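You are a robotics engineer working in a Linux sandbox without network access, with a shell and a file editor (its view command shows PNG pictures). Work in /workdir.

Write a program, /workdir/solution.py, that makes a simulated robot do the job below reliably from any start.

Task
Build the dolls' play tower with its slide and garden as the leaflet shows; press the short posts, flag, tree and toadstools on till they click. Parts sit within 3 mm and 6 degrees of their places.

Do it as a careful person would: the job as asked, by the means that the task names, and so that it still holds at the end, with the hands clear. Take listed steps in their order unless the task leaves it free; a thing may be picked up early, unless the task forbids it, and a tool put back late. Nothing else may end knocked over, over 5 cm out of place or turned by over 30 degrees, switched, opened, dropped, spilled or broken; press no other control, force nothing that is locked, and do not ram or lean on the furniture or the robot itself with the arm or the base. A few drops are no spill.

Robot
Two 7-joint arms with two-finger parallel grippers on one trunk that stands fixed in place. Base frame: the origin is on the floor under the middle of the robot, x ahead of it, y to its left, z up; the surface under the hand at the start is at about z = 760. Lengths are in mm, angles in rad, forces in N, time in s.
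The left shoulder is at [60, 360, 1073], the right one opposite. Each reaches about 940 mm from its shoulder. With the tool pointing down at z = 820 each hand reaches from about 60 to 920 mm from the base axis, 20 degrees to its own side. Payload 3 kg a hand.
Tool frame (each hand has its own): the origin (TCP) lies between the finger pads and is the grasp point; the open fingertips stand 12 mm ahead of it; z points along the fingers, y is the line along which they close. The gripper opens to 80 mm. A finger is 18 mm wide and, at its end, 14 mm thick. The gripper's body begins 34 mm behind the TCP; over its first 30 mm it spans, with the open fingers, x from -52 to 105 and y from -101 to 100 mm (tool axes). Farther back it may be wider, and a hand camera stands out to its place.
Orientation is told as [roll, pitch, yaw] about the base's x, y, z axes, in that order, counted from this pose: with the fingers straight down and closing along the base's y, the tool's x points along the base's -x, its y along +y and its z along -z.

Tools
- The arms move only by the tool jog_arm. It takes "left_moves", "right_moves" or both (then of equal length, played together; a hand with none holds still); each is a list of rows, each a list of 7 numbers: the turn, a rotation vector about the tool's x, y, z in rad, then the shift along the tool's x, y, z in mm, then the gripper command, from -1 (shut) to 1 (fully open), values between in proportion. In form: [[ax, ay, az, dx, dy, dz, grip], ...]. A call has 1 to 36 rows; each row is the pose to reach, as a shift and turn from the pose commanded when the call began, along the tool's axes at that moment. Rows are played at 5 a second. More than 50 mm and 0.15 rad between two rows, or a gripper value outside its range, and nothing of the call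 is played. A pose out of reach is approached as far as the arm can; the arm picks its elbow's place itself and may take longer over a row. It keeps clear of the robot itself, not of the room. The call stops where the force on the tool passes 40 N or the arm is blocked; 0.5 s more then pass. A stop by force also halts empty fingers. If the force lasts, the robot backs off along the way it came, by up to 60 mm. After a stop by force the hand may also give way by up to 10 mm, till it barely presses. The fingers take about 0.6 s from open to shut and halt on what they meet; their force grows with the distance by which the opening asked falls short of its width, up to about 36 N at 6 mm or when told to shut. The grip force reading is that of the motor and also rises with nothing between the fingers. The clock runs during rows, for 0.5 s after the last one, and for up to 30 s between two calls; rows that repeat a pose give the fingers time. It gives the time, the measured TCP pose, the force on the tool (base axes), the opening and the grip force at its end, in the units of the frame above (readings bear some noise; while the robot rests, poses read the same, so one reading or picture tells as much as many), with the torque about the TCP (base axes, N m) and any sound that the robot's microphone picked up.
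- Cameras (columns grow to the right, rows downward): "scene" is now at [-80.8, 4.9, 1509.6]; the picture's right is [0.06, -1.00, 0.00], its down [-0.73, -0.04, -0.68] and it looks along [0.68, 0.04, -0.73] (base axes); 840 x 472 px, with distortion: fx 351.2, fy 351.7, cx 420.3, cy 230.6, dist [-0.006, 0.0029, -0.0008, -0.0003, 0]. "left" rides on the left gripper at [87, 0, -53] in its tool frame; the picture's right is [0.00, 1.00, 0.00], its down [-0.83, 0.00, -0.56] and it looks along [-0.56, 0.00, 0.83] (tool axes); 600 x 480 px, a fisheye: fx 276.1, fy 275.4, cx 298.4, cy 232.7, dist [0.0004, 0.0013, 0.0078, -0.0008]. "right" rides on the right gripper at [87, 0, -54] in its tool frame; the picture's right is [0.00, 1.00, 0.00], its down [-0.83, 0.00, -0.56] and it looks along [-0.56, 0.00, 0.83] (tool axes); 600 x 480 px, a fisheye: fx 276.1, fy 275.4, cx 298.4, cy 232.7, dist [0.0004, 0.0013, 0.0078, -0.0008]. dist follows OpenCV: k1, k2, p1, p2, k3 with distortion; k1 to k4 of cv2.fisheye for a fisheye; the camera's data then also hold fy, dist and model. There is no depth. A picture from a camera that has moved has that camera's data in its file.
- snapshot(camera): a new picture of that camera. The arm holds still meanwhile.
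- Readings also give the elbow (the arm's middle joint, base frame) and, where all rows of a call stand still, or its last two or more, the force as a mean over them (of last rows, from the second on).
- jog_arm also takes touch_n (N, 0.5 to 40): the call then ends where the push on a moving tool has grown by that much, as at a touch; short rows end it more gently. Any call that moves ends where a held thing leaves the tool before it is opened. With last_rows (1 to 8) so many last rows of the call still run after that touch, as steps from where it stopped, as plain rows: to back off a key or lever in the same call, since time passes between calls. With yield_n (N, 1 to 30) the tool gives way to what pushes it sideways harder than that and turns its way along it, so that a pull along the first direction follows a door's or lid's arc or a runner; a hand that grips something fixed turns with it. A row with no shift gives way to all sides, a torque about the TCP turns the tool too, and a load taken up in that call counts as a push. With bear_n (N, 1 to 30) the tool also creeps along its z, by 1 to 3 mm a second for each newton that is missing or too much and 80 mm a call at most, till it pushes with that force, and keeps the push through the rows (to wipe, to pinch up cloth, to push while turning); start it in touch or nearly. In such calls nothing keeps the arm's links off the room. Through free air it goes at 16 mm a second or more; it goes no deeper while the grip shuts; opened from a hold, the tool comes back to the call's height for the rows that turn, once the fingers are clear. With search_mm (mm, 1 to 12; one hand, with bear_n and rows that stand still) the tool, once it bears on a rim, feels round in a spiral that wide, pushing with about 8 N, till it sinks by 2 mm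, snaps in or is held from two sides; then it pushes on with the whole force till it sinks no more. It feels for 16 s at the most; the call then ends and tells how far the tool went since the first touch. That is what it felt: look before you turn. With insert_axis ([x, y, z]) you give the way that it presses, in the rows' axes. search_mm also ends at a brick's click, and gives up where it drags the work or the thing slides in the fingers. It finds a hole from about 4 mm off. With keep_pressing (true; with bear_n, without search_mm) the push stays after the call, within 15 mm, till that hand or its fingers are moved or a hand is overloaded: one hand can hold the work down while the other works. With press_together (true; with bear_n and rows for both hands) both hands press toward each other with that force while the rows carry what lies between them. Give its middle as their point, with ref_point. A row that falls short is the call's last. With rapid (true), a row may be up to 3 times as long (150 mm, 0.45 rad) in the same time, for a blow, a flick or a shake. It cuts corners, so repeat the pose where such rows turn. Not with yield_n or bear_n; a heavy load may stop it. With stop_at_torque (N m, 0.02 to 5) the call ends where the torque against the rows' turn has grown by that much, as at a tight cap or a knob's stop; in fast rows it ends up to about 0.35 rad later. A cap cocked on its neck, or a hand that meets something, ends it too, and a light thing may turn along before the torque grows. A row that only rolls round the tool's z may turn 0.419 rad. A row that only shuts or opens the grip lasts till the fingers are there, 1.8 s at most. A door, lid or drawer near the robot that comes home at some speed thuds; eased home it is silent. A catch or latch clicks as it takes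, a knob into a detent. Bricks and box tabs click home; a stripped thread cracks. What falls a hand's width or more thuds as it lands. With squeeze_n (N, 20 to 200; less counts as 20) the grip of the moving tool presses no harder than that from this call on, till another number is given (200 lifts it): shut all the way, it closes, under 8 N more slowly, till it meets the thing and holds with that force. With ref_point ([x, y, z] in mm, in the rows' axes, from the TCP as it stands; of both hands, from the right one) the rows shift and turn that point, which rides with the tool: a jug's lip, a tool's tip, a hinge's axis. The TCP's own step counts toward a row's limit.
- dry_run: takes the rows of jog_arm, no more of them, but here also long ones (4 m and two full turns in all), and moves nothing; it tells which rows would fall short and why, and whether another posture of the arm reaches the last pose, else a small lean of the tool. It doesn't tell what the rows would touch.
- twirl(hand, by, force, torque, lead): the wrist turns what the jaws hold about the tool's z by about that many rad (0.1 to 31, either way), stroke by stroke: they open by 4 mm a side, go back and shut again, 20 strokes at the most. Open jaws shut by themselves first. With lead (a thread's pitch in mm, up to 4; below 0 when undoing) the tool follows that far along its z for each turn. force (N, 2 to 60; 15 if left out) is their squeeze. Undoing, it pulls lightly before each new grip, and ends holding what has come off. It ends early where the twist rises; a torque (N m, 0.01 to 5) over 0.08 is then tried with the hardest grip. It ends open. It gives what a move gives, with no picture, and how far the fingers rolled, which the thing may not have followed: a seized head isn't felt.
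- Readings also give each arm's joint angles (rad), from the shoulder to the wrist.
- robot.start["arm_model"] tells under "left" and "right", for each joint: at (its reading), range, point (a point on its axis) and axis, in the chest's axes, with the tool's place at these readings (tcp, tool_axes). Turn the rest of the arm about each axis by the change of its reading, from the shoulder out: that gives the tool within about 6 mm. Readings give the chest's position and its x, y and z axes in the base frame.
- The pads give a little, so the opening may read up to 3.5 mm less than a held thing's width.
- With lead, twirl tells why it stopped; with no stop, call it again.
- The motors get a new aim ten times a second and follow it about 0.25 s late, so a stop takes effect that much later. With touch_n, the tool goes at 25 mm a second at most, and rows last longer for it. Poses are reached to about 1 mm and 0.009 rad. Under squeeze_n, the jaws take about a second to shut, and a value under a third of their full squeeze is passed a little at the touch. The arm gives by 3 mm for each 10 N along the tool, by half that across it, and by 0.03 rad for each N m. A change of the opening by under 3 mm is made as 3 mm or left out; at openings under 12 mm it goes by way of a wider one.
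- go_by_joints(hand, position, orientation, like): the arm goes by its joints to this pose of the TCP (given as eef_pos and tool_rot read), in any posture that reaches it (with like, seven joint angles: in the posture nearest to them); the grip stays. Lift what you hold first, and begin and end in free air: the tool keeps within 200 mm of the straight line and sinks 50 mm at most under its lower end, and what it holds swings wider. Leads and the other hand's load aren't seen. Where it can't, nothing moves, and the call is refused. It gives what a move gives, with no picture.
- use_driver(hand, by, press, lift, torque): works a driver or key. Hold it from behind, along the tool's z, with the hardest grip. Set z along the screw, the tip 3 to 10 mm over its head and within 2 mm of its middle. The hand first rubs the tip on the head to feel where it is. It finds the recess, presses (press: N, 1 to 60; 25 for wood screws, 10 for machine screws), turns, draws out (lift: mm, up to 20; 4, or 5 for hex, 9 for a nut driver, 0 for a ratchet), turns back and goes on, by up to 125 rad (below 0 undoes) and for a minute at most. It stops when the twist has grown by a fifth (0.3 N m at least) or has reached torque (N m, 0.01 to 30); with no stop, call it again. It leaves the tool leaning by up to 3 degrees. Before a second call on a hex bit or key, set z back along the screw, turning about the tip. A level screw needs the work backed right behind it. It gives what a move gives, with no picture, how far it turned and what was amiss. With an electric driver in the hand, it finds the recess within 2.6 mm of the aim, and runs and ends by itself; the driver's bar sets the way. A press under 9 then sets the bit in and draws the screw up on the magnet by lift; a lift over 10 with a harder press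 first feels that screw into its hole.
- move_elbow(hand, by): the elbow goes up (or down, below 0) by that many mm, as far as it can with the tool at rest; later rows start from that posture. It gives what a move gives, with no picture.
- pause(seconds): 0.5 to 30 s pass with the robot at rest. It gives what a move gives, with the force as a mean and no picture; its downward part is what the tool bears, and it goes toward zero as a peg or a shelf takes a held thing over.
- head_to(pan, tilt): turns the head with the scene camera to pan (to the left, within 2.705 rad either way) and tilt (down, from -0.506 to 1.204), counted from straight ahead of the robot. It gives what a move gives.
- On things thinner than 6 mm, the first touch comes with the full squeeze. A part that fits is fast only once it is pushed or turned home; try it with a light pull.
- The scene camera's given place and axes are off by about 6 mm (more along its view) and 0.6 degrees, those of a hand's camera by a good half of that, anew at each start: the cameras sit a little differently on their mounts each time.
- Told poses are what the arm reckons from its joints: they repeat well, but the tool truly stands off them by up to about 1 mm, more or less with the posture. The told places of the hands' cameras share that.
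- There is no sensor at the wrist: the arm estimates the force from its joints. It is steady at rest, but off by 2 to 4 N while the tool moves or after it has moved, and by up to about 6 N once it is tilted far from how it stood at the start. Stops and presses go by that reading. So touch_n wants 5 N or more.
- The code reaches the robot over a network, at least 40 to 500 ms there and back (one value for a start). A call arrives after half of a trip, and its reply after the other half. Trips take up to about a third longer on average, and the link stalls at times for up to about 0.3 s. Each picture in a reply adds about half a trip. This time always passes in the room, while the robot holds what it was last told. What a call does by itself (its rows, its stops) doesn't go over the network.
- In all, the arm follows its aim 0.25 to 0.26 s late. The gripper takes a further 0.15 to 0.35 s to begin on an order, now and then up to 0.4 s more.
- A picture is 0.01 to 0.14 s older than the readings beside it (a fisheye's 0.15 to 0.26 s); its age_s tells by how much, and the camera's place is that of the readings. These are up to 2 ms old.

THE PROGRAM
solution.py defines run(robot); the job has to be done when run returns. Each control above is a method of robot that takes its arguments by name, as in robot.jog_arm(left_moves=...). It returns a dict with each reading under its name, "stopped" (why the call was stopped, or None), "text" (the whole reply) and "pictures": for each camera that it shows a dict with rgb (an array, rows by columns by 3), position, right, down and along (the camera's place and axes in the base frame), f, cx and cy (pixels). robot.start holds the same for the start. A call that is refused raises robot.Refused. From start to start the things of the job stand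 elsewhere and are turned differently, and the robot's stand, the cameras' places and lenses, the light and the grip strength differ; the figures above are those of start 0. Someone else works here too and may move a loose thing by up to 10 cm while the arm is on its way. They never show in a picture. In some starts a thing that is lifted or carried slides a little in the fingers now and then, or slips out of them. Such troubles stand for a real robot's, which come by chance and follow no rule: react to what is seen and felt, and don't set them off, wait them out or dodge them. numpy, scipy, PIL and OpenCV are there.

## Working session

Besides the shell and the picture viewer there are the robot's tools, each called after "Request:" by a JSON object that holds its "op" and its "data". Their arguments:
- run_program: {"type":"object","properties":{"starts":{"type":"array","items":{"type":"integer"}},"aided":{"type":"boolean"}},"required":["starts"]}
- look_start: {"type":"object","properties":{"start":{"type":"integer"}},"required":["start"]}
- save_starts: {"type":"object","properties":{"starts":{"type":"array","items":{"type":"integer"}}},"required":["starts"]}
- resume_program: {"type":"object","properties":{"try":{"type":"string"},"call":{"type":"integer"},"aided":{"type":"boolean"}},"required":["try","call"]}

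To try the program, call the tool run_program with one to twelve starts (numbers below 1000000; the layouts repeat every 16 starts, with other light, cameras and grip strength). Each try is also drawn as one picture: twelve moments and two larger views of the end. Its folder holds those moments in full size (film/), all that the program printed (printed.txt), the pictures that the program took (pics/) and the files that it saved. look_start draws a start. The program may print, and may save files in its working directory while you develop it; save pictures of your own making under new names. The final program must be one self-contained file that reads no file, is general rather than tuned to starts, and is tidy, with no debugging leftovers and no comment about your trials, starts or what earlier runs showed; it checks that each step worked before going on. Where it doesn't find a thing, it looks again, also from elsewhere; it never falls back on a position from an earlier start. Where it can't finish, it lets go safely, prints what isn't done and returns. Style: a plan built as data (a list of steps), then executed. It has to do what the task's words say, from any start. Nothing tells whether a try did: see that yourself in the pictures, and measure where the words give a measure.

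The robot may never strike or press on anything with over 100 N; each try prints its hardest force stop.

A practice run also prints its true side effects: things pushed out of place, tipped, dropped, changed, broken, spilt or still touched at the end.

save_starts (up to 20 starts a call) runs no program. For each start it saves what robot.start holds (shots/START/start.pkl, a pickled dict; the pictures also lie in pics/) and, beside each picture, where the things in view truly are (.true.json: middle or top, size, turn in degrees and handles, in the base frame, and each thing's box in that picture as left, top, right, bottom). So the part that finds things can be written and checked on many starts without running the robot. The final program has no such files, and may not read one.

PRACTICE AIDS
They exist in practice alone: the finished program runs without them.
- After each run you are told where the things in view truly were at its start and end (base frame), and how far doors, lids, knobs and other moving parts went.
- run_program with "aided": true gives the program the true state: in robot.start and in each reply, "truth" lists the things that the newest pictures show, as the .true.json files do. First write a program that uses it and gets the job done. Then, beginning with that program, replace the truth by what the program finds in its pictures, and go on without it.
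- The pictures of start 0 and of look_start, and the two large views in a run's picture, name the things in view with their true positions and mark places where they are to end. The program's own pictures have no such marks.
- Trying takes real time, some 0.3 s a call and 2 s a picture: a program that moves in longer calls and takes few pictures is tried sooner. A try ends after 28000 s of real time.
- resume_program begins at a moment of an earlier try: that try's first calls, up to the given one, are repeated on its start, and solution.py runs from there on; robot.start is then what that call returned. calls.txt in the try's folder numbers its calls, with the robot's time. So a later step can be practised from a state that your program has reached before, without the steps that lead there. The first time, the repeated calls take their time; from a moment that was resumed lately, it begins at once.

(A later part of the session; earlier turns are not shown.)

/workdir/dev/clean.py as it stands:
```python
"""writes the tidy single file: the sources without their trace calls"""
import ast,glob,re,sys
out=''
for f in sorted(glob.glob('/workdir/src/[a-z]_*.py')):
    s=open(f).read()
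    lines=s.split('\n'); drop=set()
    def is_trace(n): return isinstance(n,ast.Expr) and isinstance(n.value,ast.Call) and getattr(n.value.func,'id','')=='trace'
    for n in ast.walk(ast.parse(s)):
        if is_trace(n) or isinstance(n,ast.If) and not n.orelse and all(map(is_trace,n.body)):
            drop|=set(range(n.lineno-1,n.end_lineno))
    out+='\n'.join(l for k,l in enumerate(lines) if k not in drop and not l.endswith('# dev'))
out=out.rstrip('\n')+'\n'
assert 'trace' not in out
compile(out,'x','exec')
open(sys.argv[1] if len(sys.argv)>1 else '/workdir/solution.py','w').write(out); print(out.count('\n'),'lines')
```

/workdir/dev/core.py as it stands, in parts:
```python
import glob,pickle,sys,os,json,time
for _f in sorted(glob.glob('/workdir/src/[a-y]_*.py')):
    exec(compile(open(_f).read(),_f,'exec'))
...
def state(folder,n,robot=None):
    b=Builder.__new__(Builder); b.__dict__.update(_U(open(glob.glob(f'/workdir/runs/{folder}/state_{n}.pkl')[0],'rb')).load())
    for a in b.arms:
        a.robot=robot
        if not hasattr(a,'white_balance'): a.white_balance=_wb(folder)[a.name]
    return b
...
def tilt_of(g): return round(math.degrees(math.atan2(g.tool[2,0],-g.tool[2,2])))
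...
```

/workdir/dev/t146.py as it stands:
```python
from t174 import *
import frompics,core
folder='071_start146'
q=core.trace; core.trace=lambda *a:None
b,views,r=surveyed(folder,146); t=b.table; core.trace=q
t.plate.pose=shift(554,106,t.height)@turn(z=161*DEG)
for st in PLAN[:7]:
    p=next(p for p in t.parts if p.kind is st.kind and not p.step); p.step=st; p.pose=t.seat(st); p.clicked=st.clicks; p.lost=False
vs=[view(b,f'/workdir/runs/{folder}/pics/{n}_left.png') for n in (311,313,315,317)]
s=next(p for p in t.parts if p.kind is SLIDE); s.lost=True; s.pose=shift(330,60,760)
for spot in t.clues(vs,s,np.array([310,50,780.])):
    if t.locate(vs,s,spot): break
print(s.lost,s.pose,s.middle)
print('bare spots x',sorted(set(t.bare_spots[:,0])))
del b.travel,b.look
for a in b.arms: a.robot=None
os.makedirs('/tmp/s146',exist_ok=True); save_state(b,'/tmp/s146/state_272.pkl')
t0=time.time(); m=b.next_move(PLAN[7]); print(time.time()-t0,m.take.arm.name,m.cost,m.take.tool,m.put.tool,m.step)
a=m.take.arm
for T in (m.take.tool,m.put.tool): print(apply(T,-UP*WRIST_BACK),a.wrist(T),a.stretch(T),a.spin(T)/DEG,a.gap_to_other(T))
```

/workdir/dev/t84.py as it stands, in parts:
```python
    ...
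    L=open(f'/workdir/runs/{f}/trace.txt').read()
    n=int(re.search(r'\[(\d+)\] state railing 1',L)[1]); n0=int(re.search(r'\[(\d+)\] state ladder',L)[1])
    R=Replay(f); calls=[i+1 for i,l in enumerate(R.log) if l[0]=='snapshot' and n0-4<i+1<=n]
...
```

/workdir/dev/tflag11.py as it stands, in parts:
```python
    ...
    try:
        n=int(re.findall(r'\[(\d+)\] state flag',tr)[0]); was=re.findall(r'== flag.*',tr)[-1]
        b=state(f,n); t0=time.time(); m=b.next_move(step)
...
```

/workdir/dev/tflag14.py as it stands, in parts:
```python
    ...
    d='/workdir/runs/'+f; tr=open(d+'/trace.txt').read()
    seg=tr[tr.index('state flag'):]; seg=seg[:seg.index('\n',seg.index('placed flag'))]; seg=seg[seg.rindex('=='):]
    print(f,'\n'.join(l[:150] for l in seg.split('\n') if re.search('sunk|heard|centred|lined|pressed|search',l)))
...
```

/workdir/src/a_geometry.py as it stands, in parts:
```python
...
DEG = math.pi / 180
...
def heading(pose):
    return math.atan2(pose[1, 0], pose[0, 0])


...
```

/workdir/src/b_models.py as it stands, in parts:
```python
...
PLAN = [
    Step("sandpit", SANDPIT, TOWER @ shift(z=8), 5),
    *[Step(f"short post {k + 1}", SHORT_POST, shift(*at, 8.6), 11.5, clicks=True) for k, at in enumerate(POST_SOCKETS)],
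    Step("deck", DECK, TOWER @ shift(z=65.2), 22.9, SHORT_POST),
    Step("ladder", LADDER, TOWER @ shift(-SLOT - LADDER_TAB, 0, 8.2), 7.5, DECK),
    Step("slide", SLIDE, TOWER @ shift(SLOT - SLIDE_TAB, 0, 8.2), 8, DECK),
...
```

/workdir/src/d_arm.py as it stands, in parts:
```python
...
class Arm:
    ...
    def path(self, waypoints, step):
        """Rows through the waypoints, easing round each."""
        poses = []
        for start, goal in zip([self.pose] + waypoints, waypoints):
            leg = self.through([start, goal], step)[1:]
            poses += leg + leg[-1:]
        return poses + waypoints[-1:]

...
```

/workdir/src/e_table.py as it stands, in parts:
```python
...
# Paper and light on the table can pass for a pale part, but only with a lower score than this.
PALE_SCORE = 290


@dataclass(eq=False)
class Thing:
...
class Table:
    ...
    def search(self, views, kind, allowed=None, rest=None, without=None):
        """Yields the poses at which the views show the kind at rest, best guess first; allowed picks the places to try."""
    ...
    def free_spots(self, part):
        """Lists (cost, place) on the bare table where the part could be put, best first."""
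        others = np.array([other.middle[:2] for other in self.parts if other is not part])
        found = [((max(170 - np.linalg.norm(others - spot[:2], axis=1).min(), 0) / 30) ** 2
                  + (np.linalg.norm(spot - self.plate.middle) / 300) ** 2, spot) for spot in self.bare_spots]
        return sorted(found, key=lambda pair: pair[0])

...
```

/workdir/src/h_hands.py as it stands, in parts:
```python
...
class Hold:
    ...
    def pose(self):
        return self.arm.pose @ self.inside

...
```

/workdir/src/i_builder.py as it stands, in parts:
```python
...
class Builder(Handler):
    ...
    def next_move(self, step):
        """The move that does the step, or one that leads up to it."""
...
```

View /workdir/pics/v.png

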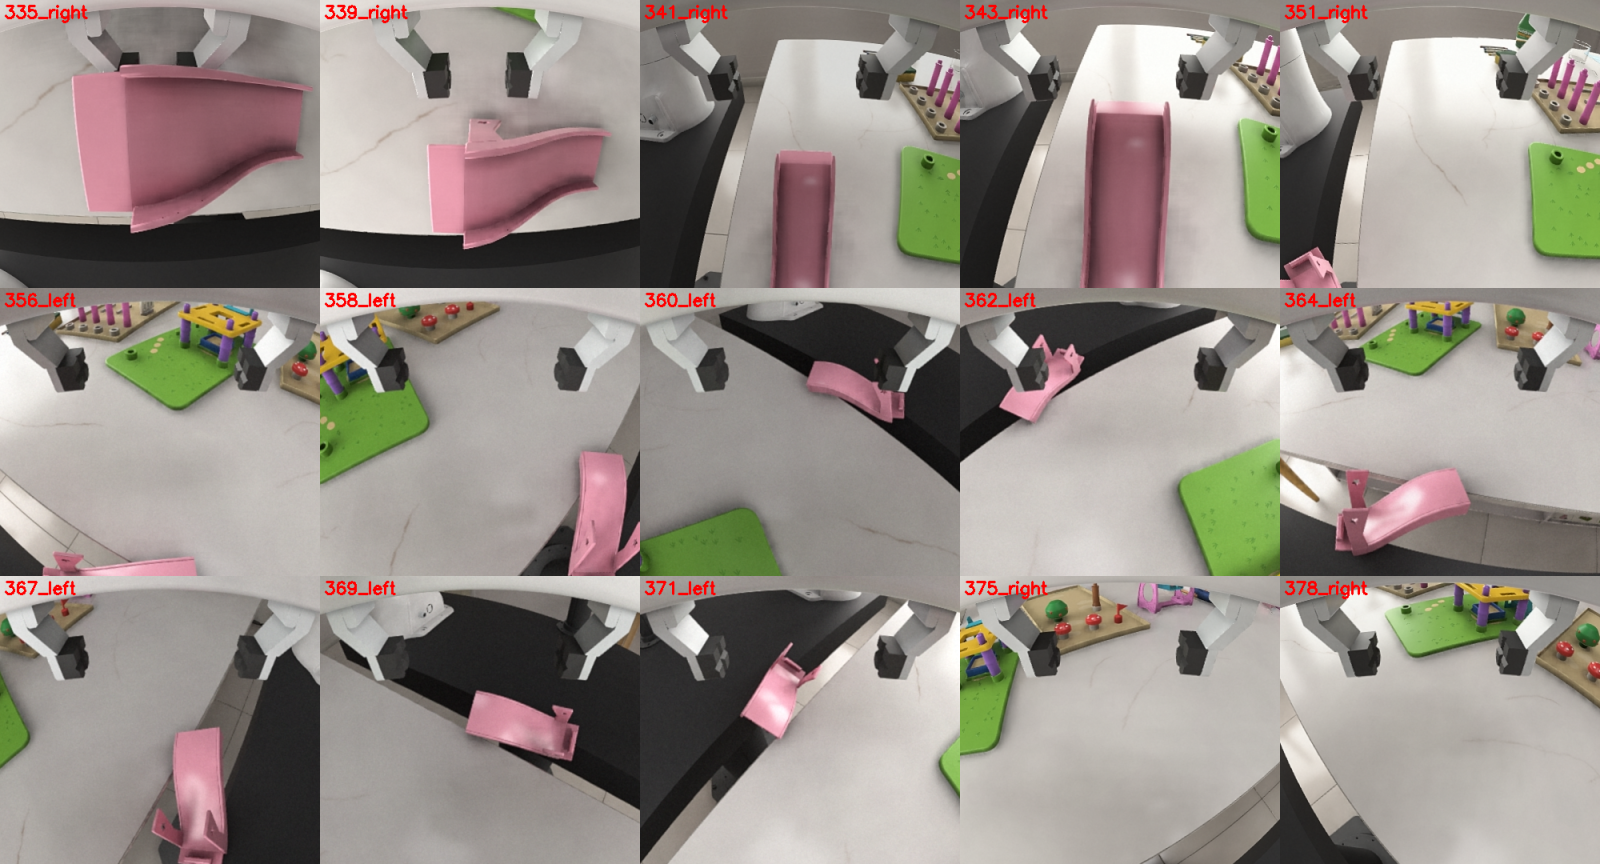

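```bash
cd /workdir; grep -n "def level_grid" -B3 -A8 src/*.py; cat > dev/tedge.py <<'EOF'
from core import *
import re,core
core.trace=lambda *a:None
seen=set()
for d in sorted(glob.glob('/workdir/runs/0[3-6]*_start*'))[::-1]:
    f=os.path.basename(d); lay=int(f.split('start')[1])%16
    ns=sorted(int(x.split('state_')[1][:-4]) for x in glob.glob(d+'/state_*.pkl'))
    if not ns or lay in seen: continue
    try: b=state(f,ns[0])
    except Exception as e: continue
    seen.add(lay); t=b.table; s=np.array(t.bare_spots)
    print(lay,f,'plate',t.plate.pose[:2,3].round(),round(heading(t.plate.pose)/DEG),{int(x):[int(y) for y in s[s[:,0]==x][:,1]] for x in sorted(set(s[:,0]))})
EOF
cd dev; python tedge.py; cd ..; grep -h "^\[[0-9]*\] == " runs/05[0-9]_start*/trace.txt runs/03[3-6]_start*/trace.txt | awk '$0 ~ / None (left|right)/' | sed 's/^\[[0-9]*\] == //' | cut -d' ' -f1-2 | sort | uniq -c
```

```text
src/c_vision.py-251-               lambda other: on_edge @ (np.abs(misses(np.append(other, values[-1]))) > 3))
src/c_vision.py-252-
src/c_vision.py-253-
src/c_vision.py:254:def level_grid(step):
src/c_vision.py-255-    """Points at z = 0 all over the part of the table that the arms may reach."""
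src/c_vision.py-256-    return np.stack(np.meshgrid(np.arange(250, 1050, step), np.arange(-700, 700, step), 0.0, indexing="ij"), -1)[:, :, 0]
src/c_vision.py-257-
src/c_vision.py-258-
src/c_vision.py-259-def flat_guesses(views, kind, floor):
src/c_vision.py-260-    """Lists (score, pose) where a large flat rectangle of the kind's colour may lie."""
src/c_vision.py-261-    step, half = 5.0, kind.looks[0][0].high
src/c_vision.py-262-    cells = level_grid(step) + UP * (floor + half[2])
14 062_start158 plate [672.  34.] -88 {362: [-308, -252, -196, -140, -84, -28, 28, 84, 140, 196, 252, 308], 418: [-308, -252, -196, -140, -84, -28, 28, 84, 140, 196, 252, 308], 474: [-308, -252, -196, -140, -84, -28, 28, 84, 140, 196, 252, 308]}
5 058_start69 plate [628. -27.] 2 {362: [-308, -252, -196, -140, -84, -28, 28, 84, 140, 196, 252, 308], 418: [-308, -252, -196, -140, -84, -28, 28, 84, 140, 196, 252, 308], 474: [-308, -252, -196, 140, 196, 252, 308]}
0 051_start96 plate [541. 108.] -4 {250: [-252, -196, -140, -84, -28, 28, 84, 140, 196, 252, 308], 306: [-252, -196, -140, -84, -28, 28, 84, 140, 196, 252, 308], 362: [-252, -196, -140, -84, 308]}
9 051_start89 plate [618.  -9.] -166 {362: [-308, -252, -196, -140, -84, -28, 28, 84, 140, 196, 252, 308], 418: [-308, -252, -196, -140, -84, 140, 196, 252, 308], 474: [-308, -252, -196, 140, 196, 252, 308]}
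6 051_start86 plate [613.  37.] -91 {250: [-308, -252, -196, -140, -84, -28, 28, 84, 140, 196, 252, 308], 306: [-308, -252, -196, -140, -84, -28, 28, 84, 140, 196, 252, 308], 362: [-308, -252, -196, -140, -84, -28, 28, 84, 140, 196, 252, 308], 418: [-308, -252, -196, -140, -84, -28, 28, 84, 140, 196, 252, 308]}
2 051_start82 plate [558. 105.] 161 {250: [-252, -196, -140, -84, -28, 28, 84, 140, 196, 252, 308], 306: [-252, -196, -140, -84, -28, 28, 84, 140, 196, 252, 308], 362: [-252, -196, -140, -84, -28, 252, 308]}
12 051_start76 plate [659. -43.] -9 {362: [-308, -252, -196, -140, -84, -28, 28, 84, 140, 196, 252, 308], 418: [-308, -252, -196, -140, -84, -28, 28, 84, 140, 196, 252, 308], 474: [-308, -252, -196, 140, 196, 252, 308]}
4 051_start116 plate [630. -61.] -90 {250: [-308, -252, -196, -140, -84, -28, 28, 84, 140, 196, 252, 308], 306: [-308, -252, -196, -140, -84, -28, 28, 84, 140, 196, 252, 308], 362: [-308, -252, -196, -140, -84, -28, 28, 84, 140, 196, 252, 308], 418: [-308, -252, -196, -140, -84, -28, 28, 84, 140, 196, 252, 308], 474: [-140, -84, -28, 28]}
13 051_start109 plate [ 636. -102.] 162 {250: [-308, -252, -196, -140, -84, -28, 28, 84, 140, 196, 252, 308], 306: [-308, -252, -196, -140, -84, -28, 28, 84, 140], 362: [-308, -252, -196, -140, -84, -28, 28, 84], 418: [-196, -140, -84, -28]}
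11 036_start91 plate [526. -73.] -8 {250: [-308, -252, -196, -140, -84, -28, 28, 84, 140, 196, 252], 306: [-308, -252, -196, -140, -84, -28, 28, 84, 140, 196, 252], 362: [-308, -252, 140, 196, 252]}
3 036_start83 plate [707. -10.] -24 {250: [-308, -252, -196, -140, -84, -28, 28, 84, 140, 196, 252, 308], 306: [-308, -252, -196, -140, -84, -28, 28, 84, 140, 196, 252, 308], 362: [-308, -252, -196, -140, -84, -28, 28, 84, 140, 196], 418: [-308, -252, -196, -140, -84, -28, 28, 84, 140, 196], 474: [-84, -28, 28, 84, 140, 196]}
7 036_start71 plate [613. -59.] -174 {250: [-308, -252, -196, -140, -84, -28, 28, 84, 140, 196, 252, 308], 306: [-308, -252, -196, -140, -84, -28, 28, 84, 140, 196, 252, 308], 362: [-308, -252, -196, -140, -84, -28, 28, 84, 140, 196, 252, 308], 418: [-308, -252, -196, 84, 140, 196, 252, 308]}
1 036_start65 plate [693. -25.] -167 {250: [-308, -252, -196, -140, -84, -28, 28, 84], 306: [-308, -252, -196, -140, -84, -28, 28, 84], 362: [-308, -252, -196, -140, -84, -28, 28, 84], 418: [-308, -252, -196, -140, -84, -28, 28, 84, 140, 196], 474: [-84, -28, 28]}
10 036_start106 plate [600.  49.] -91 {250: [-308, -252, -196, -140, -84, -28, 28, 84, 140, 196, 252, 308], 306: [-308, -252, -196, -140, -84, -28, 28, 84, 140, 196, 252, 308], 362: [-308, -252, -196, -140, -84, -28, 28, 84, 140, 196, 252, 308], 418: [-308, -252, -196, -140, -84, -28, 28, 84]}
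8 036_start104 plate [697.  87.] 177 {250: [-84, -28, 28, 84, 140, 196, 252, 308], 306: [-84, -28, 28, 84, 140, 196, 252, 308], 362: [-308, -252, -196, -140, -84, -28, 28, 84, 140, 196, 252, 308], 418: [-308, -252, -196, -140, -84, -28, 28, 84, 140, 196, 252, 308], 474: [-308, -84, -28, 28, 84, 140]}
15 033_start111 plate [624. -63.] -93 {250: [-308, -252, -196, -140, -84, -28, 28, 84, 140, 196, 252, 308], 306: [-308, -252, -196, -140, -84, -28, 28, 84, 140, 196, 252, 308], 362: [-308, -252, -196, -140, -84, -28, 28, 84, 140, 196, 252, 308], 418: [-308, -252, -196, -140, -84, -28, 28, 84, 140, 196, 252, 308], 474: [-308]}
      2 flag None
     24 ladder None
     13 slide None
```

```bash
cd /workdir; python - <<'EOF'
p='src/e_table.py'; s=open(p).read()
s=s.replace('''PALE_SCORE = 290
''','''PALE_SCORE = 290
# Nearer to the robot than this, a part that falls may tumble over the table's edge.
NEAR_EDGE = 400.0
''')
s=s.replace('''                  + (np.linalg.norm(spot - self.plate.middle) / 300) ** 2, spot) for spot in self.bare_spots]
''','''                  + (np.linalg.norm(spot - self.plate.middle) / 300) ** 2 + (max(NEAR_EDGE - spot[0], 0) / 50) ** 2, spot)
                 for spot in self.bare_spots]
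''')
open(p,'w').write(s)
EOF
cat > dev/tplan76.py <<'EOF'
import sys,os
src=sys.argv[1]
code=open('/workdir/dev/core.py').read().replace('/workdir/src/',f'/workdir/{src}/')
exec(code)
import re
trace=lambda *a:None
seen=set()
for d in sorted(glob.glob('/workdir/runs/0[3-5]*_start*'))[::-1]:
    f=os.path.basename(d); lay=int(f.split('start')[1])%16
    if lay in seen or not os.path.exists(d+'/trace.txt'): continue
    tr=open(d+'/trace.txt').read()
    if 'state ladder' not in tr or 'state flag' not in tr or 'state sandpit' not in tr: continue
    seen.add(lay)
    for name in ('ladder','slide','flag'):
        n=int(re.findall(r'\[(\d+)\] state '+name,tr)[0])
        try:
            b=state(f,n); m=b.next_move([s for s in PLAN if s.name==name][0])
            print(f'{lay:2} {f:13} {name:7}',m.part.kind.name,m.step and m.step.name,m.take.arm.name,tilt_of(m.take.grip),'cost',round(m.cost,1),m.put.part[:2,3].round(),flush=True)
        except Exception as e: print(lay,f,name,repr(e))
EOF
cd dev; (timeout 400 python tplan76.py old/src_068 > /tmp/p_old.txt 2>&1 &) ; timeout 400 python tplan76.py src > /tmp/p_new.txt 2>&1; sleep 3; wc -l /tmp/p_old.txt /tmp/p_new.txt; diff /tmp/p_old.txt /tmp/p_new.txt
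```

```text
  48 /tmp/p_old.txt
  48 /tmp/p_new.txt
  96 total
```

```bash
cd /workdir; cat /tmp/p_new.txt
```

```text
 0 051_start96   ladder  ladder ladder right 0 cost 0.4 [438. 136.]
 0 051_start96   slide   slide slide left 0 cost 0.1 [604. 127.]
 0 051_start96   flag    flag flag right 8 cost 3.2 [502. 135.]
 9 051_start89   ladder  ladder ladder right 0 cost 0.7 [727.  -7.]
 9 051_start89   slide   slide slide right 0 cost 0.2 [562. -46.]
 9 051_start89   flag    flag flag right 8 cost 2.8 [663. -23.]
 6 051_start86   ladder  ladder ladder left 0 cost 0.5 [631. 138.]
 6 051_start86   slide   slide slide right 0 cost 5.0 [627. -34.]
 6 051_start86   flag    flag flag right 8 cost 2.5 [628.  71.]
 2 051_start82   ladder  ladder ladder left 0 cost 0.3 [643.  50.]
 2 051_start82   slide   slide slide right 24 cost 1.5 [483. 103.]
 2 051_start82   flag    flag flag right 0 cost 2.6 [582.  70.]
12 051_start76   ladder  ladder ladder left -8 cost 0.3 [556.  -9.]
12 051_start76   slide   slide slide right -16 cost 7.5 [725. -32.]
12 051_start76   flag    flag flag right 8 cost 2.6 [624. -19.]
14 051_start126  ladder  ladder ladder left 0 cost 0.5 [688. 140.]
14 051_start126  slide   slide slide right 0 cost 0.3 [694. -28.]
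14 051_start126  flag    flag flag right 0 cost 4.1 [691.  73.]
 4 051_start116  ladder  ladder ladder right 8 cost 0.5 [648.  42.]
 4 051_start116  slide   slide slide right -16 cost 29.4 [ 646. -127.]
 4 051_start116  flag    flag flag right 16 cost 2.8 [645. -24.]
13 051_start109  ladder  ladder ladder right 0 cost 0.3 [ 725. -155.]
13 051_start109  slide   slide slide right 24 cost 2.2 [566. -99.]
13 051_start109  flag    flag flag right 16 cost 2.9 [ 663. -135.]
11 036_start91   ladder  ladder ladder left -8 cost 0.5 [423. -41.]
11 036_start91   slide   slide slide right 24 cost 2.9 [590. -61.]
11 036_start91   flag    flag flag right 16 cost 3.0 [490. -51.]
 3 036_start83   ladder  ladder ladder left -8 cost 0.3 [618.  52.]
 3 036_start83   slide   slide slide right 0 cost 5.3 [773. -13.]
 3 036_start83   flag    flag flag right 8 cost 2.6 [679.  22.]
 7 036_start71   ladder  ladder ladder right 0 cost 0.5 [715. -73.]
 7 036_start71   slide   slide slide right -16 cost 22.0 [549. -86.]
 7 036_start71   flag    flag flag right 24 cost 3.4 [649. -78.]
 5 036_start69   ladder  ladder ladder left 0 cost 0.5 [524.  -9.]
 5 036_start69   slide   slide slide right 16 cost 7.9 [693.  -2.]
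 5 036_start69   flag    flag flag right 8 cost 2.7 [590.  -6.]
 1 036_start65   ladder  ladder ladder right -16 cost 2.1 [799. -24.]
 1 036_start65   slide   slide slide right 0 cost 0.0 [633. -61.]
 1 036_start65   flag    flag None right 16 cost 4.0 [418. -28.]
10 036_start106  ladder  ladder ladder left 0 cost 0.5 [623. 150.]
10 036_start106  slide   slide slide right 8 cost 2.2 [619. -18.]
10 036_start106  flag    flag flag right 8 cost 2.5 [619.  85.]
 8 036_start104  ladder  ladder ladder left -8 cost 1.5 [797.  60.]
 8 036_start104  slide   slide slide left 0 cost 0.1 [629.  71.]
 8 036_start104  flag    flag flag left 0 cost 3.5 [730.  63.]
15 033_start111  ladder  ladder ladder right 8 cost 0.5 [649.  37.]
15 033_start111  slide   slide slide right -8 cost 22.0 [ 640. -131.]
15 033_start111  flag    flag flag right 16 cost 3.8 [642. -29.]
```

```bash
cd /workdir/dev; python - <<'EOF'
s=open('tplan76.py').read()
s=s.replace("""    for name in ('ladder','slide','flag'):
        n=int(re.findall(r'\\[(\\d+)\\] state '+name,tr)[0])
""","""    for n,name,rest in re.findall(r'\\[(\\d+)\\] state (.*)\\n(.*)',tr):
        if not re.search(r'== .* None (left|right)',rest) and name not in ('sandpit','deck','roof','toadstool 1','crown'): continue
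""")
open('tplan76b.py','w').write(s)
EOF
(timeout 500 python tplan76b.py old/src_068 > /tmp/p_old.txt 2>&1 &) ; timeout 500 python tplan76b.py src > /tmp/p_new.txt 2>&1; sleep 5; wc -l /tmp/p_old.txt /tmp/p_new.txt; diff /tmp/p_old.txt /tmp/p_new.txt; grep None /tmp/p_new.txt
```

```text
   81 /tmp/p_old.txt
   81 /tmp/p_new.txt
  162 total
1c1
<  0 051_start96   sandpit ladder None right 0 cost 20.2 [306.  84.]
---
>  0 051_start96   sandpit ladder None right 0 cost 21.7 [362. -84.]
16c16
<  2 051_start82   sandpit ladder None right -8 cost 27.3 [362. -28.]
---
>  2 051_start82   sandpit ladder None right -8 cost 28.5 [362. -28.]
41c41
< 11 036_start91   sandpit ladder None right 0 cost 5.3 [306. -28.]
---
> 11 036_start91   sandpit ladder None right 0 cost 7.4 [362. 140.]
51c51
<  7 036_start71   sandpit ladder None right 0 cost 11.8 [362. -28.]
---
>  7 036_start71   sandpit ladder None right 8 cost 11.9 [ 418. -196.]
 0 051_start96   sandpit ladder None right 0 cost 21.7 [362. -84.]
 9 051_start89   sandpit ladder None right 0 cost 27.6 [418. -84.]
 6 051_start86   sandpit ladder None right 0 cost 11.4 [418.  28.]
 2 051_start82   sandpit ladder None right -8 cost 28.5 [362. -28.]
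12 051_start76   sandpit ladder None right 0 cost 4.5 [418. -28.]
14 051_start126  sandpit ladder None right 0 cost 28.8 [474.  28.]
 4 051_start116  sandpit ladder None right 0 cost 5.5 [474. -84.]
13 051_start109  sandpit ladder None right 0 cost 4.6 [418. -84.]
11 036_start91   sandpit ladder None right 0 cost 7.4 [362. 140.]
 3 036_start83   sandpit ladder None right 0 cost 6.7 [474. -28.]
 7 036_start71   sandpit ladder None right 8 cost 11.9 [ 418. -196.]
 5 036_start69   sandpit ladder None right 0 cost 5.3 [418. -28.]
 1 036_start65   sandpit ladder None right 0 cost 22.7 [474. -28.]
 1 036_start65   flag    flag None right 16 cost 4.0 [418. -28.]
10 036_start106  sandpit ladder None right 0 cost 5.3 [418.  28.]
 8 036_start104  sandpit ladder None right -8 cost 27.6 [474.  84.]
15 033_start111  sandpit ladder None right 0 cost 7.1 [418. -84.]
```

```bash
cd /workdir/dev; python t146.py | tail -11; cd ..; echo '{}' > dev/cfg.json; python dev/clean.py; python dev/unused.py; cp solution.py old/clean_076.py; rm -rf old/src_076; cp -r src old/src_076; md5sum solution.py; diff old/clean_068.py solution.py; awk 'length>135' solution.py | wc -l
```

```text
 [  0.     0.     0.     1.  ]] [281.51  72.72 785.06]
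bare spots x [np.float64(250.0), np.float64(306.0), np.float64(362.0)]
0.3796522617340088 right 10.064319618136492 [[  0.01  -1.    -0.   243.52]
 [ -0.83  -0.01   0.56  83.63]
 [ -0.56  -0.    -0.83 812.08]
 [  0.     0.     0.     1.  ]] [[ -0.    -1.    -0.   323.7 ]
 [ -0.56   0.    -0.83 -56.93]
 [  0.83   0.    -0.56 788.24]
 [  0.     0.     0.     1.  ]] None
[243.92 -32.19 983.65] [187.68 -88.34 945.88] 326.0172064669629 -40.01442593225777 438.46413540293514
[323.7  114.68 903.99] [275.75  73.42 965.16] 496.05307376232986 -33.019393310799295 324.08786698123345
2629 lines
139
a18e053d28bf18f46d5847a30f8dd016  solution.py
807a808
> BODY_FRONT = 160.0            # the wrist stays ahead of this, clear of the robot's body
908c909
<                 and self.gap_to_other(pose) > ARM_GAP - leeway)
---
>                 and self.gap_to_other(pose) > ARM_GAP - leeway and self.wrist(pose)[0] > BODY_FRONT - leeway)
911c912,913
<         """The pose, moved level toward the shoulder or away from it as far as is needed to reach it."""
---
>         """The pose, moved level from the body and toward the shoulder or away from it as far as is needed to reach it."""
>         pose = shift(x=max(BODY_FRONT + 25 - self.wrist(pose)[0], 0)) @ pose
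1053a1056,1057
> # Nearer to the robot than this, a part that falls may tumble over the table's edge.
> NEAR_EDGE = 400.0
1434c1438,1439
<                   + (np.linalg.norm(spot - self.plate.middle) / 300) ** 2, spot) for spot in self.bare_spots]
---
>                   + (np.linalg.norm(spot - self.plate.middle) / 300) ** 2 + (max(NEAR_EDGE - spot[0], 0) / 50) ** 2, spot)
>                  for spot in self.bare_spots]
2052a2058,2062
>     def bulk(self):
>         """Points round the part and the hand, in the tool's frame."""
>         return np.vstack([self.load, *hand_corners(self.width)])
> 
>     @property
2354a2365,2373
>     def let_down(self):
>         """Lowers the held part onto whatever is under it, and lets go."""
>         hold, table = self.hold, self.table
>         arm, part = hold.arm, hold.part
>         arm.touch(arm.path([shift(z=table.height - 10 - apply(arm.pose, hold.bulk)[:, 2].min()) @ arm.pose], 2.0), 6)
>         part.pose, part.lost, part.laid_out = hold.pose, True, False
>         self.release()
>         part.pose = table.settled(part.kind, part.pose)
> 
2359,2360c2378
<         planner, held = Planner(table, part), np.vstack([hold.load, *hand_corners(hold.width)])
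<         options = []
---
>         planner, options = Planner(table, part), []
2363c2381
<             lowest = apply(attitude, held)[:, 2].min()
---
>             lowest = apply(attitude, hold.bulk)[:, 2].min()
2373,2376c2391
<         arm.touch(arm.path([shift(z=table.height - 10 - apply(arm.pose, held)[:, 2].min()) @ arm.pose], 2.0), 6)
<         part.pose, part.lost, part.laid_out = hold.pose, True, False
<         self.release()
<         part.pose = table.settled(part.kind, part.pose)
---
>         self.let_down()
2592,2595c2607,2611
<         """Lets go of what is held and takes the hands clear."""
<         with suppress(Trouble):
<             if self.hold:
<                 self.lay_down()
---
>         """Lets go of what is held, on a bare spot or else right where it is, and takes the hands clear."""
>         for let_go in (self.lay_down, self.let_down):
>             with suppress(Trouble):
>                 if self.hold:
>                     let_go()
3
```

```bash
cd /workdir; md5sum solution.py old/clean_076.py; cat dev/unused.py | tail -8; grep -c "trace\|# dev\|open(" solution.py; ls runs | tail -3
```

```text
a18e053d28bf18f46d5847a30f8dd016  solution.py
a18e053d28bf18f46d5847a30f8dd016  old/clean_076.py
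        st={x.id for x in ast.walk(f) if isinstance(x,ast.Name) and isinstance(x.ctx,ast.Store)}
        ld={x.id for x in ast.walk(f) if isinstance(x,ast.Name) and isinstance(x.ctx,ast.Load)}
        for v in st-ld-{'_'}: print('unused local',f.name,v)
        for a in f.args.args:
            if a.arg not in ld and a.arg!='self': print('unused arg',f.name,a.arg)
for n in ast.walk(t):
    if isinstance(n,ast.Attribute) and isinstance(n.ctx,ast.Store) and n.attr not in names: print('unused attr',n.attr,n.lineno)
print(max(len(l) for l in s.split('\n')))
0
073_start146
074_start146
075_start146
```

Request:
{"op": "run_program", "data": {"starts": [160,171,135,162,145,149,150,172]}}

```text
start 160: the program ran to its end; ended at 1455 s after 605 calls; force stops 0; side effects: none; picture: runs/076_start160/film.png
truly, at the start (base frame, mm): tower lawn plate middle [542.0, 108.0, 770.0], turned -3.0 degrees; toy sandpit middle [704.0, -189.0, 773.0], turned -91.0 degrees; tall post middle [550.0, 404.0, 808.0], turned -90.0 degrees; tall post middle [550.0, 360.0, 808.0], turned -90.0 degrees; tall post middle [550.0, 316.0, 808.0], turned -90.0 degrees; tall post middle [550.0, 272.0, 808.0], turned -90.0 degrees; tower deck middle [638.0, 368.0, 776.0], turned -90.0 degrees; slide chute middle [796.0, -147.0, 804.0], turned -91.0 degrees; toy ladder middle [707.0, -99.0, 804.0], turned 89.0 degrees; toy railing middle [638.0, 274.0, 787.0], turned 0.0 degrees; toy railing middle [776.0, 274.0, 787.0], turned 0.0 degrees; tower roof middle [776.0, 366.0, 794.0], turned -90.0 degrees; short post middle [505.0, 404.0, 804.0], turned -90.0 degrees; short post middle [505.0, 360.0, 804.0], turned -90.0 degrees; short post middle [505.0, 316.0, 804.0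], turned -90.0 degrees; short post middle [505.0, 272.0, 804.0], turned -90.0 degrees
truly, at the end (base frame, mm): tower lawn plate middle [544.0, 109.0, 770.0], turned -4.0 degrees; toy sandpit middle [507.0, 133.0, 777.0], turned -4.0 degrees; tall post middle [550.0, 170.0, 878.0], turned 162.0 degrees; tall post middle [544.0, 91.0, 878.0], turned -93.0 degrees; tall post middle [465.0, 96.0, 878.0], turned -79.0 degrees; tall post middle [470.0, 176.0, 878.0], turned -137.0 degrees; tower deck middle [507.0, 133.0, 829.0], turned 86.0 degrees; slide chute middle [608.0, 126.0, 808.0], turned -4.0 degrees; toy ladder middle [444.0, 137.0, 808.0], turned 176.0 degrees; toy railing middle [505.0, 90.0, 847.0], turned 176.0 degrees; toy railing middle [510.0, 176.0, 847.0], turned -4.0 degrees; tower roof middle [508.0, 133.0, 944.0], turned 176.0 degrees; short post middle [550.0, 170.0, 809.0], turned 9.0 degrees; short post middle [544.0, 91.0, 809.0], turned 161.0 degrees; short post middle [470.0, 176.0, 809.0], turned 161.0 degrees; short post middle [464.0, 96.0, 809.0], turned -153.0 degrees
The play tower is built.

start 171: the program ran to its end; ended at 1464 s after 628 calls; force stops 0; side effects: none; picture: runs/076_start171/film.png
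truly, at the start (base frame, mm): tower lawn plate middle [525.0, -73.0, 770.0], turned -8.0 degrees; toy sandpit middle [711.0, -347.0, 773.0], turned -93.0 degrees; tall post middle [550.0, 254.0, 808.0], turned -90.0 degrees; tall post middle [550.0, 210.0, 808.0], turned -90.0 degrees; tall post middle [550.0, 166.0, 808.0], turned -90.0 degrees; tall post middle [550.0, 122.0, 808.0], turned -90.0 degrees; tower deck middle [638.0, 218.0, 776.0], turned -90.0 degrees; slide chute middle [803.0, -307.0, 804.0], turned -93.0 degrees; toy ladder middle [715.0, -257.0, 804.0], turned 87.0 degrees; toy railing middle [638.0, 124.0, 787.0], turned 0.0 degrees; toy railing middle [776.0, 124.0, 787.0], turned 0.0 degrees; tower roof middle [776.0, 216.0, 794.0], turned -90.0 degrees; short post middle [505.0, 254.0, 804.0], turned -90.0 degrees; short post middle [505.0, 210.0, 804.0], turned -90.0 degrees; short post middle [505.0, 166.0, 804.0], turned -90.0 degrees; short post middle [505.0, 122.0, 804.0], turned -90.0 degrees
truly, at the end (base frame, mm): tower lawn plate middle [527.0, -77.0, 770.0], turned -7.0 degrees; toy sandpit middle [492.0, -51.0, 777.0], turned 173.0 degrees; tall post middle [536.0, -16.0, 878.0], turned 172.0 degrees; tall post middle [457.0, -6.0, 878.0], turned -66.0 degrees; tall post middle [448.0, -86.0, 878.0], turned -97.0 degrees; tall post middle [527.0, -95.0, 878.0], turned -82.0 degrees; tower deck middle [492.0, -50.0, 829.0], turned 83.0 degrees; slide chute middle [593.0, -62.0, 808.0], turned -7.0 degrees; toy ladder middle [430.0, -43.0, 808.0], turned 173.0 degrees; toy railing middle [487.0, -93.0, 847.0], turned 173.0 degrees; toy railing middle [498.0, -7.0, 847.0], turned -6.0 degrees; tower roof middle [492.0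, -50.0, 944.0], turned -97.0 degrees; short post middle [527.0, -95.0, 809.0], turned 9.0 degrees; short post middle [457.0, -6.0, 809.0], turned -82.0 degrees; short post middle [447.0, -86.0, 809.0], turned -66.0 degrees; toy flag middle [499.0, -51.0, 985.0], turned -6.0 degrees
short post 4: not where it was: railing
The play tower is built.

start 135: the program ran to its end; ended at 2769 s after 1068 calls; force stops 0; side effects: none; picture: runs/076_start135/film.png
truly, at the start (base frame, mm): tower lawn plate middle [614.0, -60.0, 770.0], turned -175.0 degrees; toy sandpit middle [765.0, -348.0, 773.0], turned -87.0 degrees; tall post middle [600.0, 254.0, 808.0], turned -90.0 degrees; tall post middle [600.0, 210.0, 808.0], turned -90.0 degrees; tall post middle [600.0, 166.0, 808.0], turned -90.0 degrees; tall post middle [600.0, 122.0, 808.0], turned -90.0 degrees; tower deck middle [688.0, 218.0, 776.0], turned -90.0 degrees; slide chute middle [852.0, -298.0, 804.0], turned -87.0 degrees; toy ladder middle [760.0, -257.0, 804.0], turned 93.0 degrees; toy railing middle [688.0, 124.0, 787.0], turned 0.0 degrees; toy railing middle [826.0, 124.0, 787.0], turned 0.0 degrees; tower roof middle [826.0, 216.0, 794.0], turned -90.0 degrees; short post middle [555.0, 254.0, 804.0], turned -90.0 degrees; short post middle [555.0, 210.0, 804.0], turned -90.0 degrees; short post middle [555.0, 166.0, 804.0], turned -90.0 degrees; short post middle [555.0, 122.0, 804.0], turned -90.0 degrees
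truly, at the end (base frame, mm): tower lawn plate middle [611.0, -59.0, 770.0], turned -173.0 degrees; toy sandpit middle [651.0, -76.0, 777.0], turned -173.0 degrees; tall post middle [616.0, -121.0, 878.0], turned 170.0 degrees; tall post middle [606.0, -42.0, 878.0], turned -83.0 degrees; tall post middle [696.0, -111.0, 878.0], turned -113.0 degrees; tall post middle [686.0, -32.0, 878.0], turned -159.0 degrees; tower deck middle [651.0, -77.0, 829.0], turned 97.0 degrees; slide chute middle [551.0, -88.0, 808.0], turned -173.0 degrees; toy ladder middle [714.0, -68.0, 808.0], turned 7.0 degrees; toy railing middle [646.0, -34.0, 847.0], turned -173.0 degrees; toy railing middle [657.0, -119.0, 847.0], turned 7.0 degrees; tower roof middle [651.0, -77.0, 944.0], turned -83.0 degrees; short post middle [616.0, -121.0, 809.0], turned -159.0 degrees; short post middle [606.0, -42.0, 809.0], turned -67.0 degrees; short post middle [696.0, -111.0, 809.0], turned -97.0 degrees; short post middle [686.0, -32.0, 809.0], turned -112.0 degrees
railing 2: the railing does not sit in its place
toadstool 1: stopped in row 2 (left hand): the held thing left the tool; the commanded pose is now the measured one
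toadstool 2: not where it was: toadstool
The play tower is built.

start 162: the program ran to its end; ended at 1548 s after 640 calls; force stops 0; side effects: none; picture: runs/076_start162/film.png
truly, at the start (base frame, mm): tower lawn plate middle [557.0, 105.0, 770.0], turned 161.0 degrees; toy sandpit middle [772.0, -177.0, 773.0], turned -87.0 degrees; tall post middle [600.0, 404.0, 808.0], turned -90.0 degrees; tall post middle [600.0, 360.0, 808.0], turned -90.0 degrees; tall post middle [600.0, 316.0, 808.0], turned -90.0 degrees; tall post middle [600.0, 272.0, 808.0], turned -90.0 degrees; tower deck middle [688.0, 368.0, 776.0], turned -90.0 degrees; slide chute middle [859.0, -128.0, 804.0], turned -87.0 degrees; toy ladder middle [767.0, -86.0, 804.0], turned 93.0 degrees; toy railing middle [688.0, 274.0, 787.0], turned 0.0 degrees; toy railing middle [826.0, 274.0, 787.0], turned 0.0 degrees; tower roof middle [826.0, 366.0, 794.0], turned -90.0 degrees; short post middle [555.0, 404.0, 804.0], turned -90.0 degrees; short post middle [555.0, 360.0, 804.0], turned -90.0 degrees; short post middle [555.0, 316.0, 804.0], turned -90.0 degrees; short post middle [555.0, 272.0, 804.0], turned -90.0 degrees
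truly, at the end (base frame, mm): tower lawn plate middle [551.0, 103.0, 770.0], turned 161.0 degrees; toy sandpit middle [580.0, 70.0, 777.0], turned 161.0 degrees; tall post middle [529.0, 45.0, 878.0], turned 178.0 degrees; tall post middle [555.0, 121.0, 878.0], turned -79.0 degrees; tall post middle [605.0, 19.0, 878.0], turned -78.0 degrees; tall post middle [631.0, 95.0, 878.0], turned -93.0 degrees; tower deck middle [580.0, 70.0, 829.0], turned 71.0 degrees; slide chute middle [484.0, 103.0, 808.0], turned 161.0 degrees; toy ladder middle [640.0, 50.0, 808.0], turned -19.0 degrees; toy railing middle [594.0, 111.0, 847.0], turned 161.0 degrees; toy railing middle [566.0, 30.0, 847.0], turned -19.0 degrees; tower roof middle [580.0, 70.0, 944.0], turned 161.0 degrees; short post middle [530.0, 45.0, 809.0], turned 102.0 degrees; short post middle [605.0, 20.0, 809.0], turned 42.0 degrees; toy flag middle [573.0, 72.0, 985.0], turned 161.0 degrees; toy tree trunk middle [480.0, 182.0, 802.0], turned -44.0 degrees
sandpit: stopped in row 4 (right hand): the held thing left the tool; the commanded pose is now the measured one
The play tower is built.

start 145: the program ran to its end; ended at 1454 s after 650 calls; force stops 0; side effects: none; picture: runs/076_start145/film.png
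truly, at the start (base frame, mm): tower lawn plate middle [692.0, -23.0, 770.0], turned -167.0 degrees; toy sandpit middle [757.0, -304.0, 773.0], turned -88.0 degrees; tall post middle [597.0, 305.0, 808.0], turned -91.0 degrees; tall post middle [597.0, 261.0, 808.0], turned -91.0 degrees; tall post middle [596.0, 217.0, 808.0], turned -91.0 degrees; tall post middle [596.0, 173.0, 808.0], turned -91.0 degrees; tower deck middle [685.0, 268.0, 776.0], turned -91.0 degrees; slide chute middle [846.0, -257.0, 804.0], turned -88.0 degrees; toy ladder middle [754.0, -214.0, 804.0], turned 92.0 degrees; toy railing middle [684.0, 174.0, 787.0], turned -1.0 degrees; toy railing middle [822.0, 172.0, 787.0], turned -1.0 degrees; tower roof middle [823.0, 264.0, 794.0], turned -91.0 degrees; short post middle [552.0, 306.0, 804.0], turned -91.0 degrees; short post middle [552.0, 262.0, 804.0], turned -91.0 degrees; short post middle [551.0, 218.0, 804.0], turned -91.0 degrees; short post middle [551.0, 174.0, 804.0], turned -91.0 degrees
truly, at the end (base frame, mm): tower lawn plate middle [685.0, -22.0, 770.0], turned -167.0 degrees; toy sandpit middle [727.0, -35.0, 777.0], turned -77.0 degrees; tall post middle [697.0, -82.0, 878.0], turned -166.0 degrees; tall post middle [679.0, -5.0, 878.0], turned -167.0 degrees; tall post middle [757.0, 13.0, 878.0], turned -46.0 degrees; tall post middle [775.0, -64.0, 878.0], turned -71.0 degrees; tower deck middle [727.0, -34.0, 829.0], turned 103.0 degrees; slide chute middle [629.0, -57.0, 808.0], turned -167.0 degrees; toy ladder middle [789.0, -20.0, 808.0], turned 13.0 degrees; toy railing middle [718.0, 8.0, 847.0], turned -167.0 degrees; toy railing middle [737.0, -75.0, 847.0], turned 13.0 degrees; tower roof middle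 [727.0, -34.0, 944.0], turned -167.0 degrees; short post middle [679.0, -5.0, 809.0], turned -92.0 degrees; short post middle [697.0, -83.0, 809.0], turned -107.0 degrees; short post middle [775.0, -65.0, 809.0], turned -107.0 degrees; short post middle [757.0, 13.0, 809.0], turned -152.0 degrees
railing 2: not where it was: railing
The play tower is built.

start 149: the program ran to its end; ended at 1369 s after 612 calls; force stops 0; side effects: none; picture: runs/076_start149/film.png
truly, at the start (base frame, mm): tower lawn plate middle [630.0, -26.0, 770.0], turned 2.0 degrees; toy sandpit middle [819.0, -310.0, 773.0], turned -84.0 degrees; tall post middle [651.0, 247.0, 808.0], turned -89.0 degrees; tall post middle [652.0, 203.0, 808.0], turned -89.0 degrees; tall post middle [653.0, 159.0, 808.0], turned -89.0 degrees; tall post middle [653.0, 115.0, 808.0], turned -89.0 degrees; tower deck middle [740.0, 213.0, 776.0], turned -89.0 degrees; slide chute middle [903.0, -256.0, 804.0], turned -84.0 degrees; toy ladder middle [809.0, -220.0, 804.0], turned 96.0 degrees; toy railing middle [741.0, 119.0, 787.0], turned 1.0 degrees; toy railing middle [879.0, 121.0, 787.0], turned 1.0 degrees; tower roof middle [878.0, 213.0, 794.0], turned -89.0 degrees; short post middle [606.0, 246.0, 804.0], turned -89.0 degrees; short post middle [607.0, 202.0, 804.0], turned -89.0 degrees; short post middle [608.0, 158.0, 804.0], turned -89.0 degrees; short post middle [608.0, 114.0, 804.0], turned -89.0 degrees
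truly, at the end (base frame, mm): tower lawn plate middle [629.0, -29.0, 770.0], turned 3.0 degrees; toy sandpit middle [589.0, -9.0, 777.0], turned 93.0 degrees; tall post middle [628.0, 33.0, 878.0], turned -175.0 degrees; tall post middle [548.0, 29.0, 878.0], turned -72.0 degrees; tall post middle [551.0, -51.0, 878.0], turned -86.0 degrees; tall post middle [631.0, -47.0, 878.0], turned -160.0 degrees; tower deck middle [590.0, -9.0, 829.0], turned 3.0 degrees; slide chute middle [691.0, -5.0, 808.0], turned 3.0 degrees; toy ladder middle [527.0, -12.0, 808.0], turned -177.0 degrees; toy railing middle [591.0, -52.0, 847.0], turned -177.0 degrees; toy railing middle [587.0, 34.0, 847.0], turned -178.0 degrees; tower roof middle [590.0, -8.0, 944.0], turned -87.0 degrees; short post middle [631.0, -47.0, 809.0], turned -11.0 degrees; short post middle [548.0, 29.0, 809.0], turned -72.0 degrees; short post middle [551.0, -51.0, 809.0], turned -160.0 degrees; toy flag middle [597.0, -8.0, 985.0], turned 1.0 degrees
The play tower is built.

start 150: the program ran to its end; ended at 1221 s after 567 calls; force stops 0; side effects: none; picture: runs/076_start150/film.png
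truly, at the start (base frame, mm): tower lawn plate middle [613.0, 36.0, 770.0], turned -91.0 degrees; toy sandpit middle [755.0, -252.0, 773.0], turned -90.0 degrees; tall post middle [600.0, 348.0, 808.0], turned -91.0 degrees; tall post middle [599.0, 304.0, 808.0], turned -91.0 degrees; tall post middle [599.0, 260.0, 808.0], turned -91.0 degrees; tall post middle [598.0, 216.0, 808.0], turned -91.0 degrees; tower deck middle [687.0, 311.0, 776.0], turned -91.0 degrees; slide chute middle [845.0, -208.0, 804.0], turned -90.0 degrees; toy ladder middle [755.0, -162.0, 804.0], turned 90.0 degrees; toy railing middle [686.0, 217.0, 787.0], turned -1.0 degrees; toy railing middle [824.0, 215.0, 787.0], turned -1.0 degrees; tower roof middle [825.0, 307.0, 794.0], turned -91.0 degrees; short post middle [555.0, 349.0, 804.0], turned -91.0 degrees; short post middle [554.0, 305.0, 804.0], turned -91.0 degrees; short post middle [554.0, 261.0, 804.0], turned -91.0 degrees; short post middle [553.0, 217.0, 804.0], turned -91.0 degrees
truly, at the end (base frame, mm): tower lawn plate middle [608.0, 31.0, 770.0], turned -90.0 degrees; toy sandpit middle [630.0, 69.0, 777.0], turned 91.0 degrees; tall post middle [670.0, 29.0, 878.0], turned -168.0 degrees; tall post middle [590.0, 29.0, 878.0], turned -164.0 degrees; tall post middle [670.0, 109.0, 878.0], turned -74.0 degrees; tall post middle [590.0, 108.0, 878.0], turned -75.0 degrees; tower deck middle [631.0, 69.0, 829.0], turned 90.0 degrees; slide chute middle [632.0, -32.0, 808.0], turned -89.0 degrees; toy ladder middle [630.0, 132.0, 808.0], turned 90.0 degrees; toy railing middle [674.0, 69.0, 847.0], turned -90.0 degrees; toy railing middle [588.0, 69.0, 847.0], turned -90.0 degrees; tower roof middle [630.0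, 69.0, 944.0], turned -179.0 degrees; short post middle [670.0, 109.0, 809.0], turned -90.0 degrees; short post middle [670.0, 29.0, 809.0], turned -61.0 degrees; short post middle [590.0, 29.0, 809.0], turned -91.0 degrees; short post middle [590.0, 109.0, 809.0], turned -90.0 degrees
The play tower is built.

start 172: the program ran to its end; ended at 1309 s after 616 calls; force stops 0; side effects: none; picture: runs/076_start172/film.png
truly, at the start (base frame, mm): tower lawn plate middle [658.0, -42.0, 770.0], turned -9.0 degrees; toy sandpit middle [803.0, -325.0, 773.0], turned -91.0 degrees; tall post middle [646.0, 246.0, 808.0], turned -91.0 degrees; tall post middle [646.0, 202.0, 808.0], turned -91.0 degrees; tall post middle [645.0, 158.0, 808.0], turned -91.0 degrees; tall post middle [645.0, 114.0, 808.0], turned -91.0 degrees; tower deck middle [734.0, 209.0, 776.0], turned -91.0 degrees; slide chute middle [893.0, -282.0, 804.0], turned -91.0 degrees; toy ladder middle [804.0, -234.0, 804.0], turned 89.0 degrees; toy railing middle [733.0, 115.0, 787.0], turned -1.0 degrees; toy railing middle [871.0, 113.0, 787.0], turned -1.0 degrees; tower roof middle [872.0, 205.0, 794.0], turned -91.0 degrees; short post middle [601.0, 247.0, 804.0], turned -91.0 degrees; short post middle [601.0, 203.0, 804.0], turned -91.0 degrees; short post middle [600.0, 159.0, 804.0], turned -91.0 degrees; short post middle [600.0, 115.0, 804.0], turned -91.0 degrees
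truly, at the end (base frame, mm): tower lawn plate middle [650.0, -46.0, 770.0], turned -9.0 degrees; toy sandpit middle [616.0, -19.0, 777.0], turned -9.0 degrees; tall post middle [662.0, 15.0, 878.0], turned 170.0 degrees; tall post middle [649.0, -64.0, 878.0], turned -68.0 degrees; tall post middle [570.0, -52.0, 878.0], turned -84.0 degrees; tall post middle [582.0, 27.0, 878.0], turned -155.0 degrees; tower deck middle [616.0, -18.0, 829.0], turned 81.0 degrees; slide chute middle [716.0, -34.0, 808.0], turned -9.0 degrees; toy ladder middle [554.0, -9.0, 808.0], turned 171.0 degrees; toy railing middle [610.0, -60.0, 847.0], turned 172.0 degrees; toy railing middle [623.0, 24.0, 847.0], turned -8.0 degrees; tower roof middle [616.0, -19.0, 944.0], turned -98.0 degrees; short post middle [649.0, -64.0, 809.0], turned -24.0 degrees; short post middle [582.0, 27.0, 809.0], turned -86.0 degrees; short post middle [570.0, -52.0, 809.0], turned -69.0 degrees; toy flag middle [623.0, -20.0, 985.0], turned -7.0 degrees
slide: not where it was: slide
The play tower is built.
```

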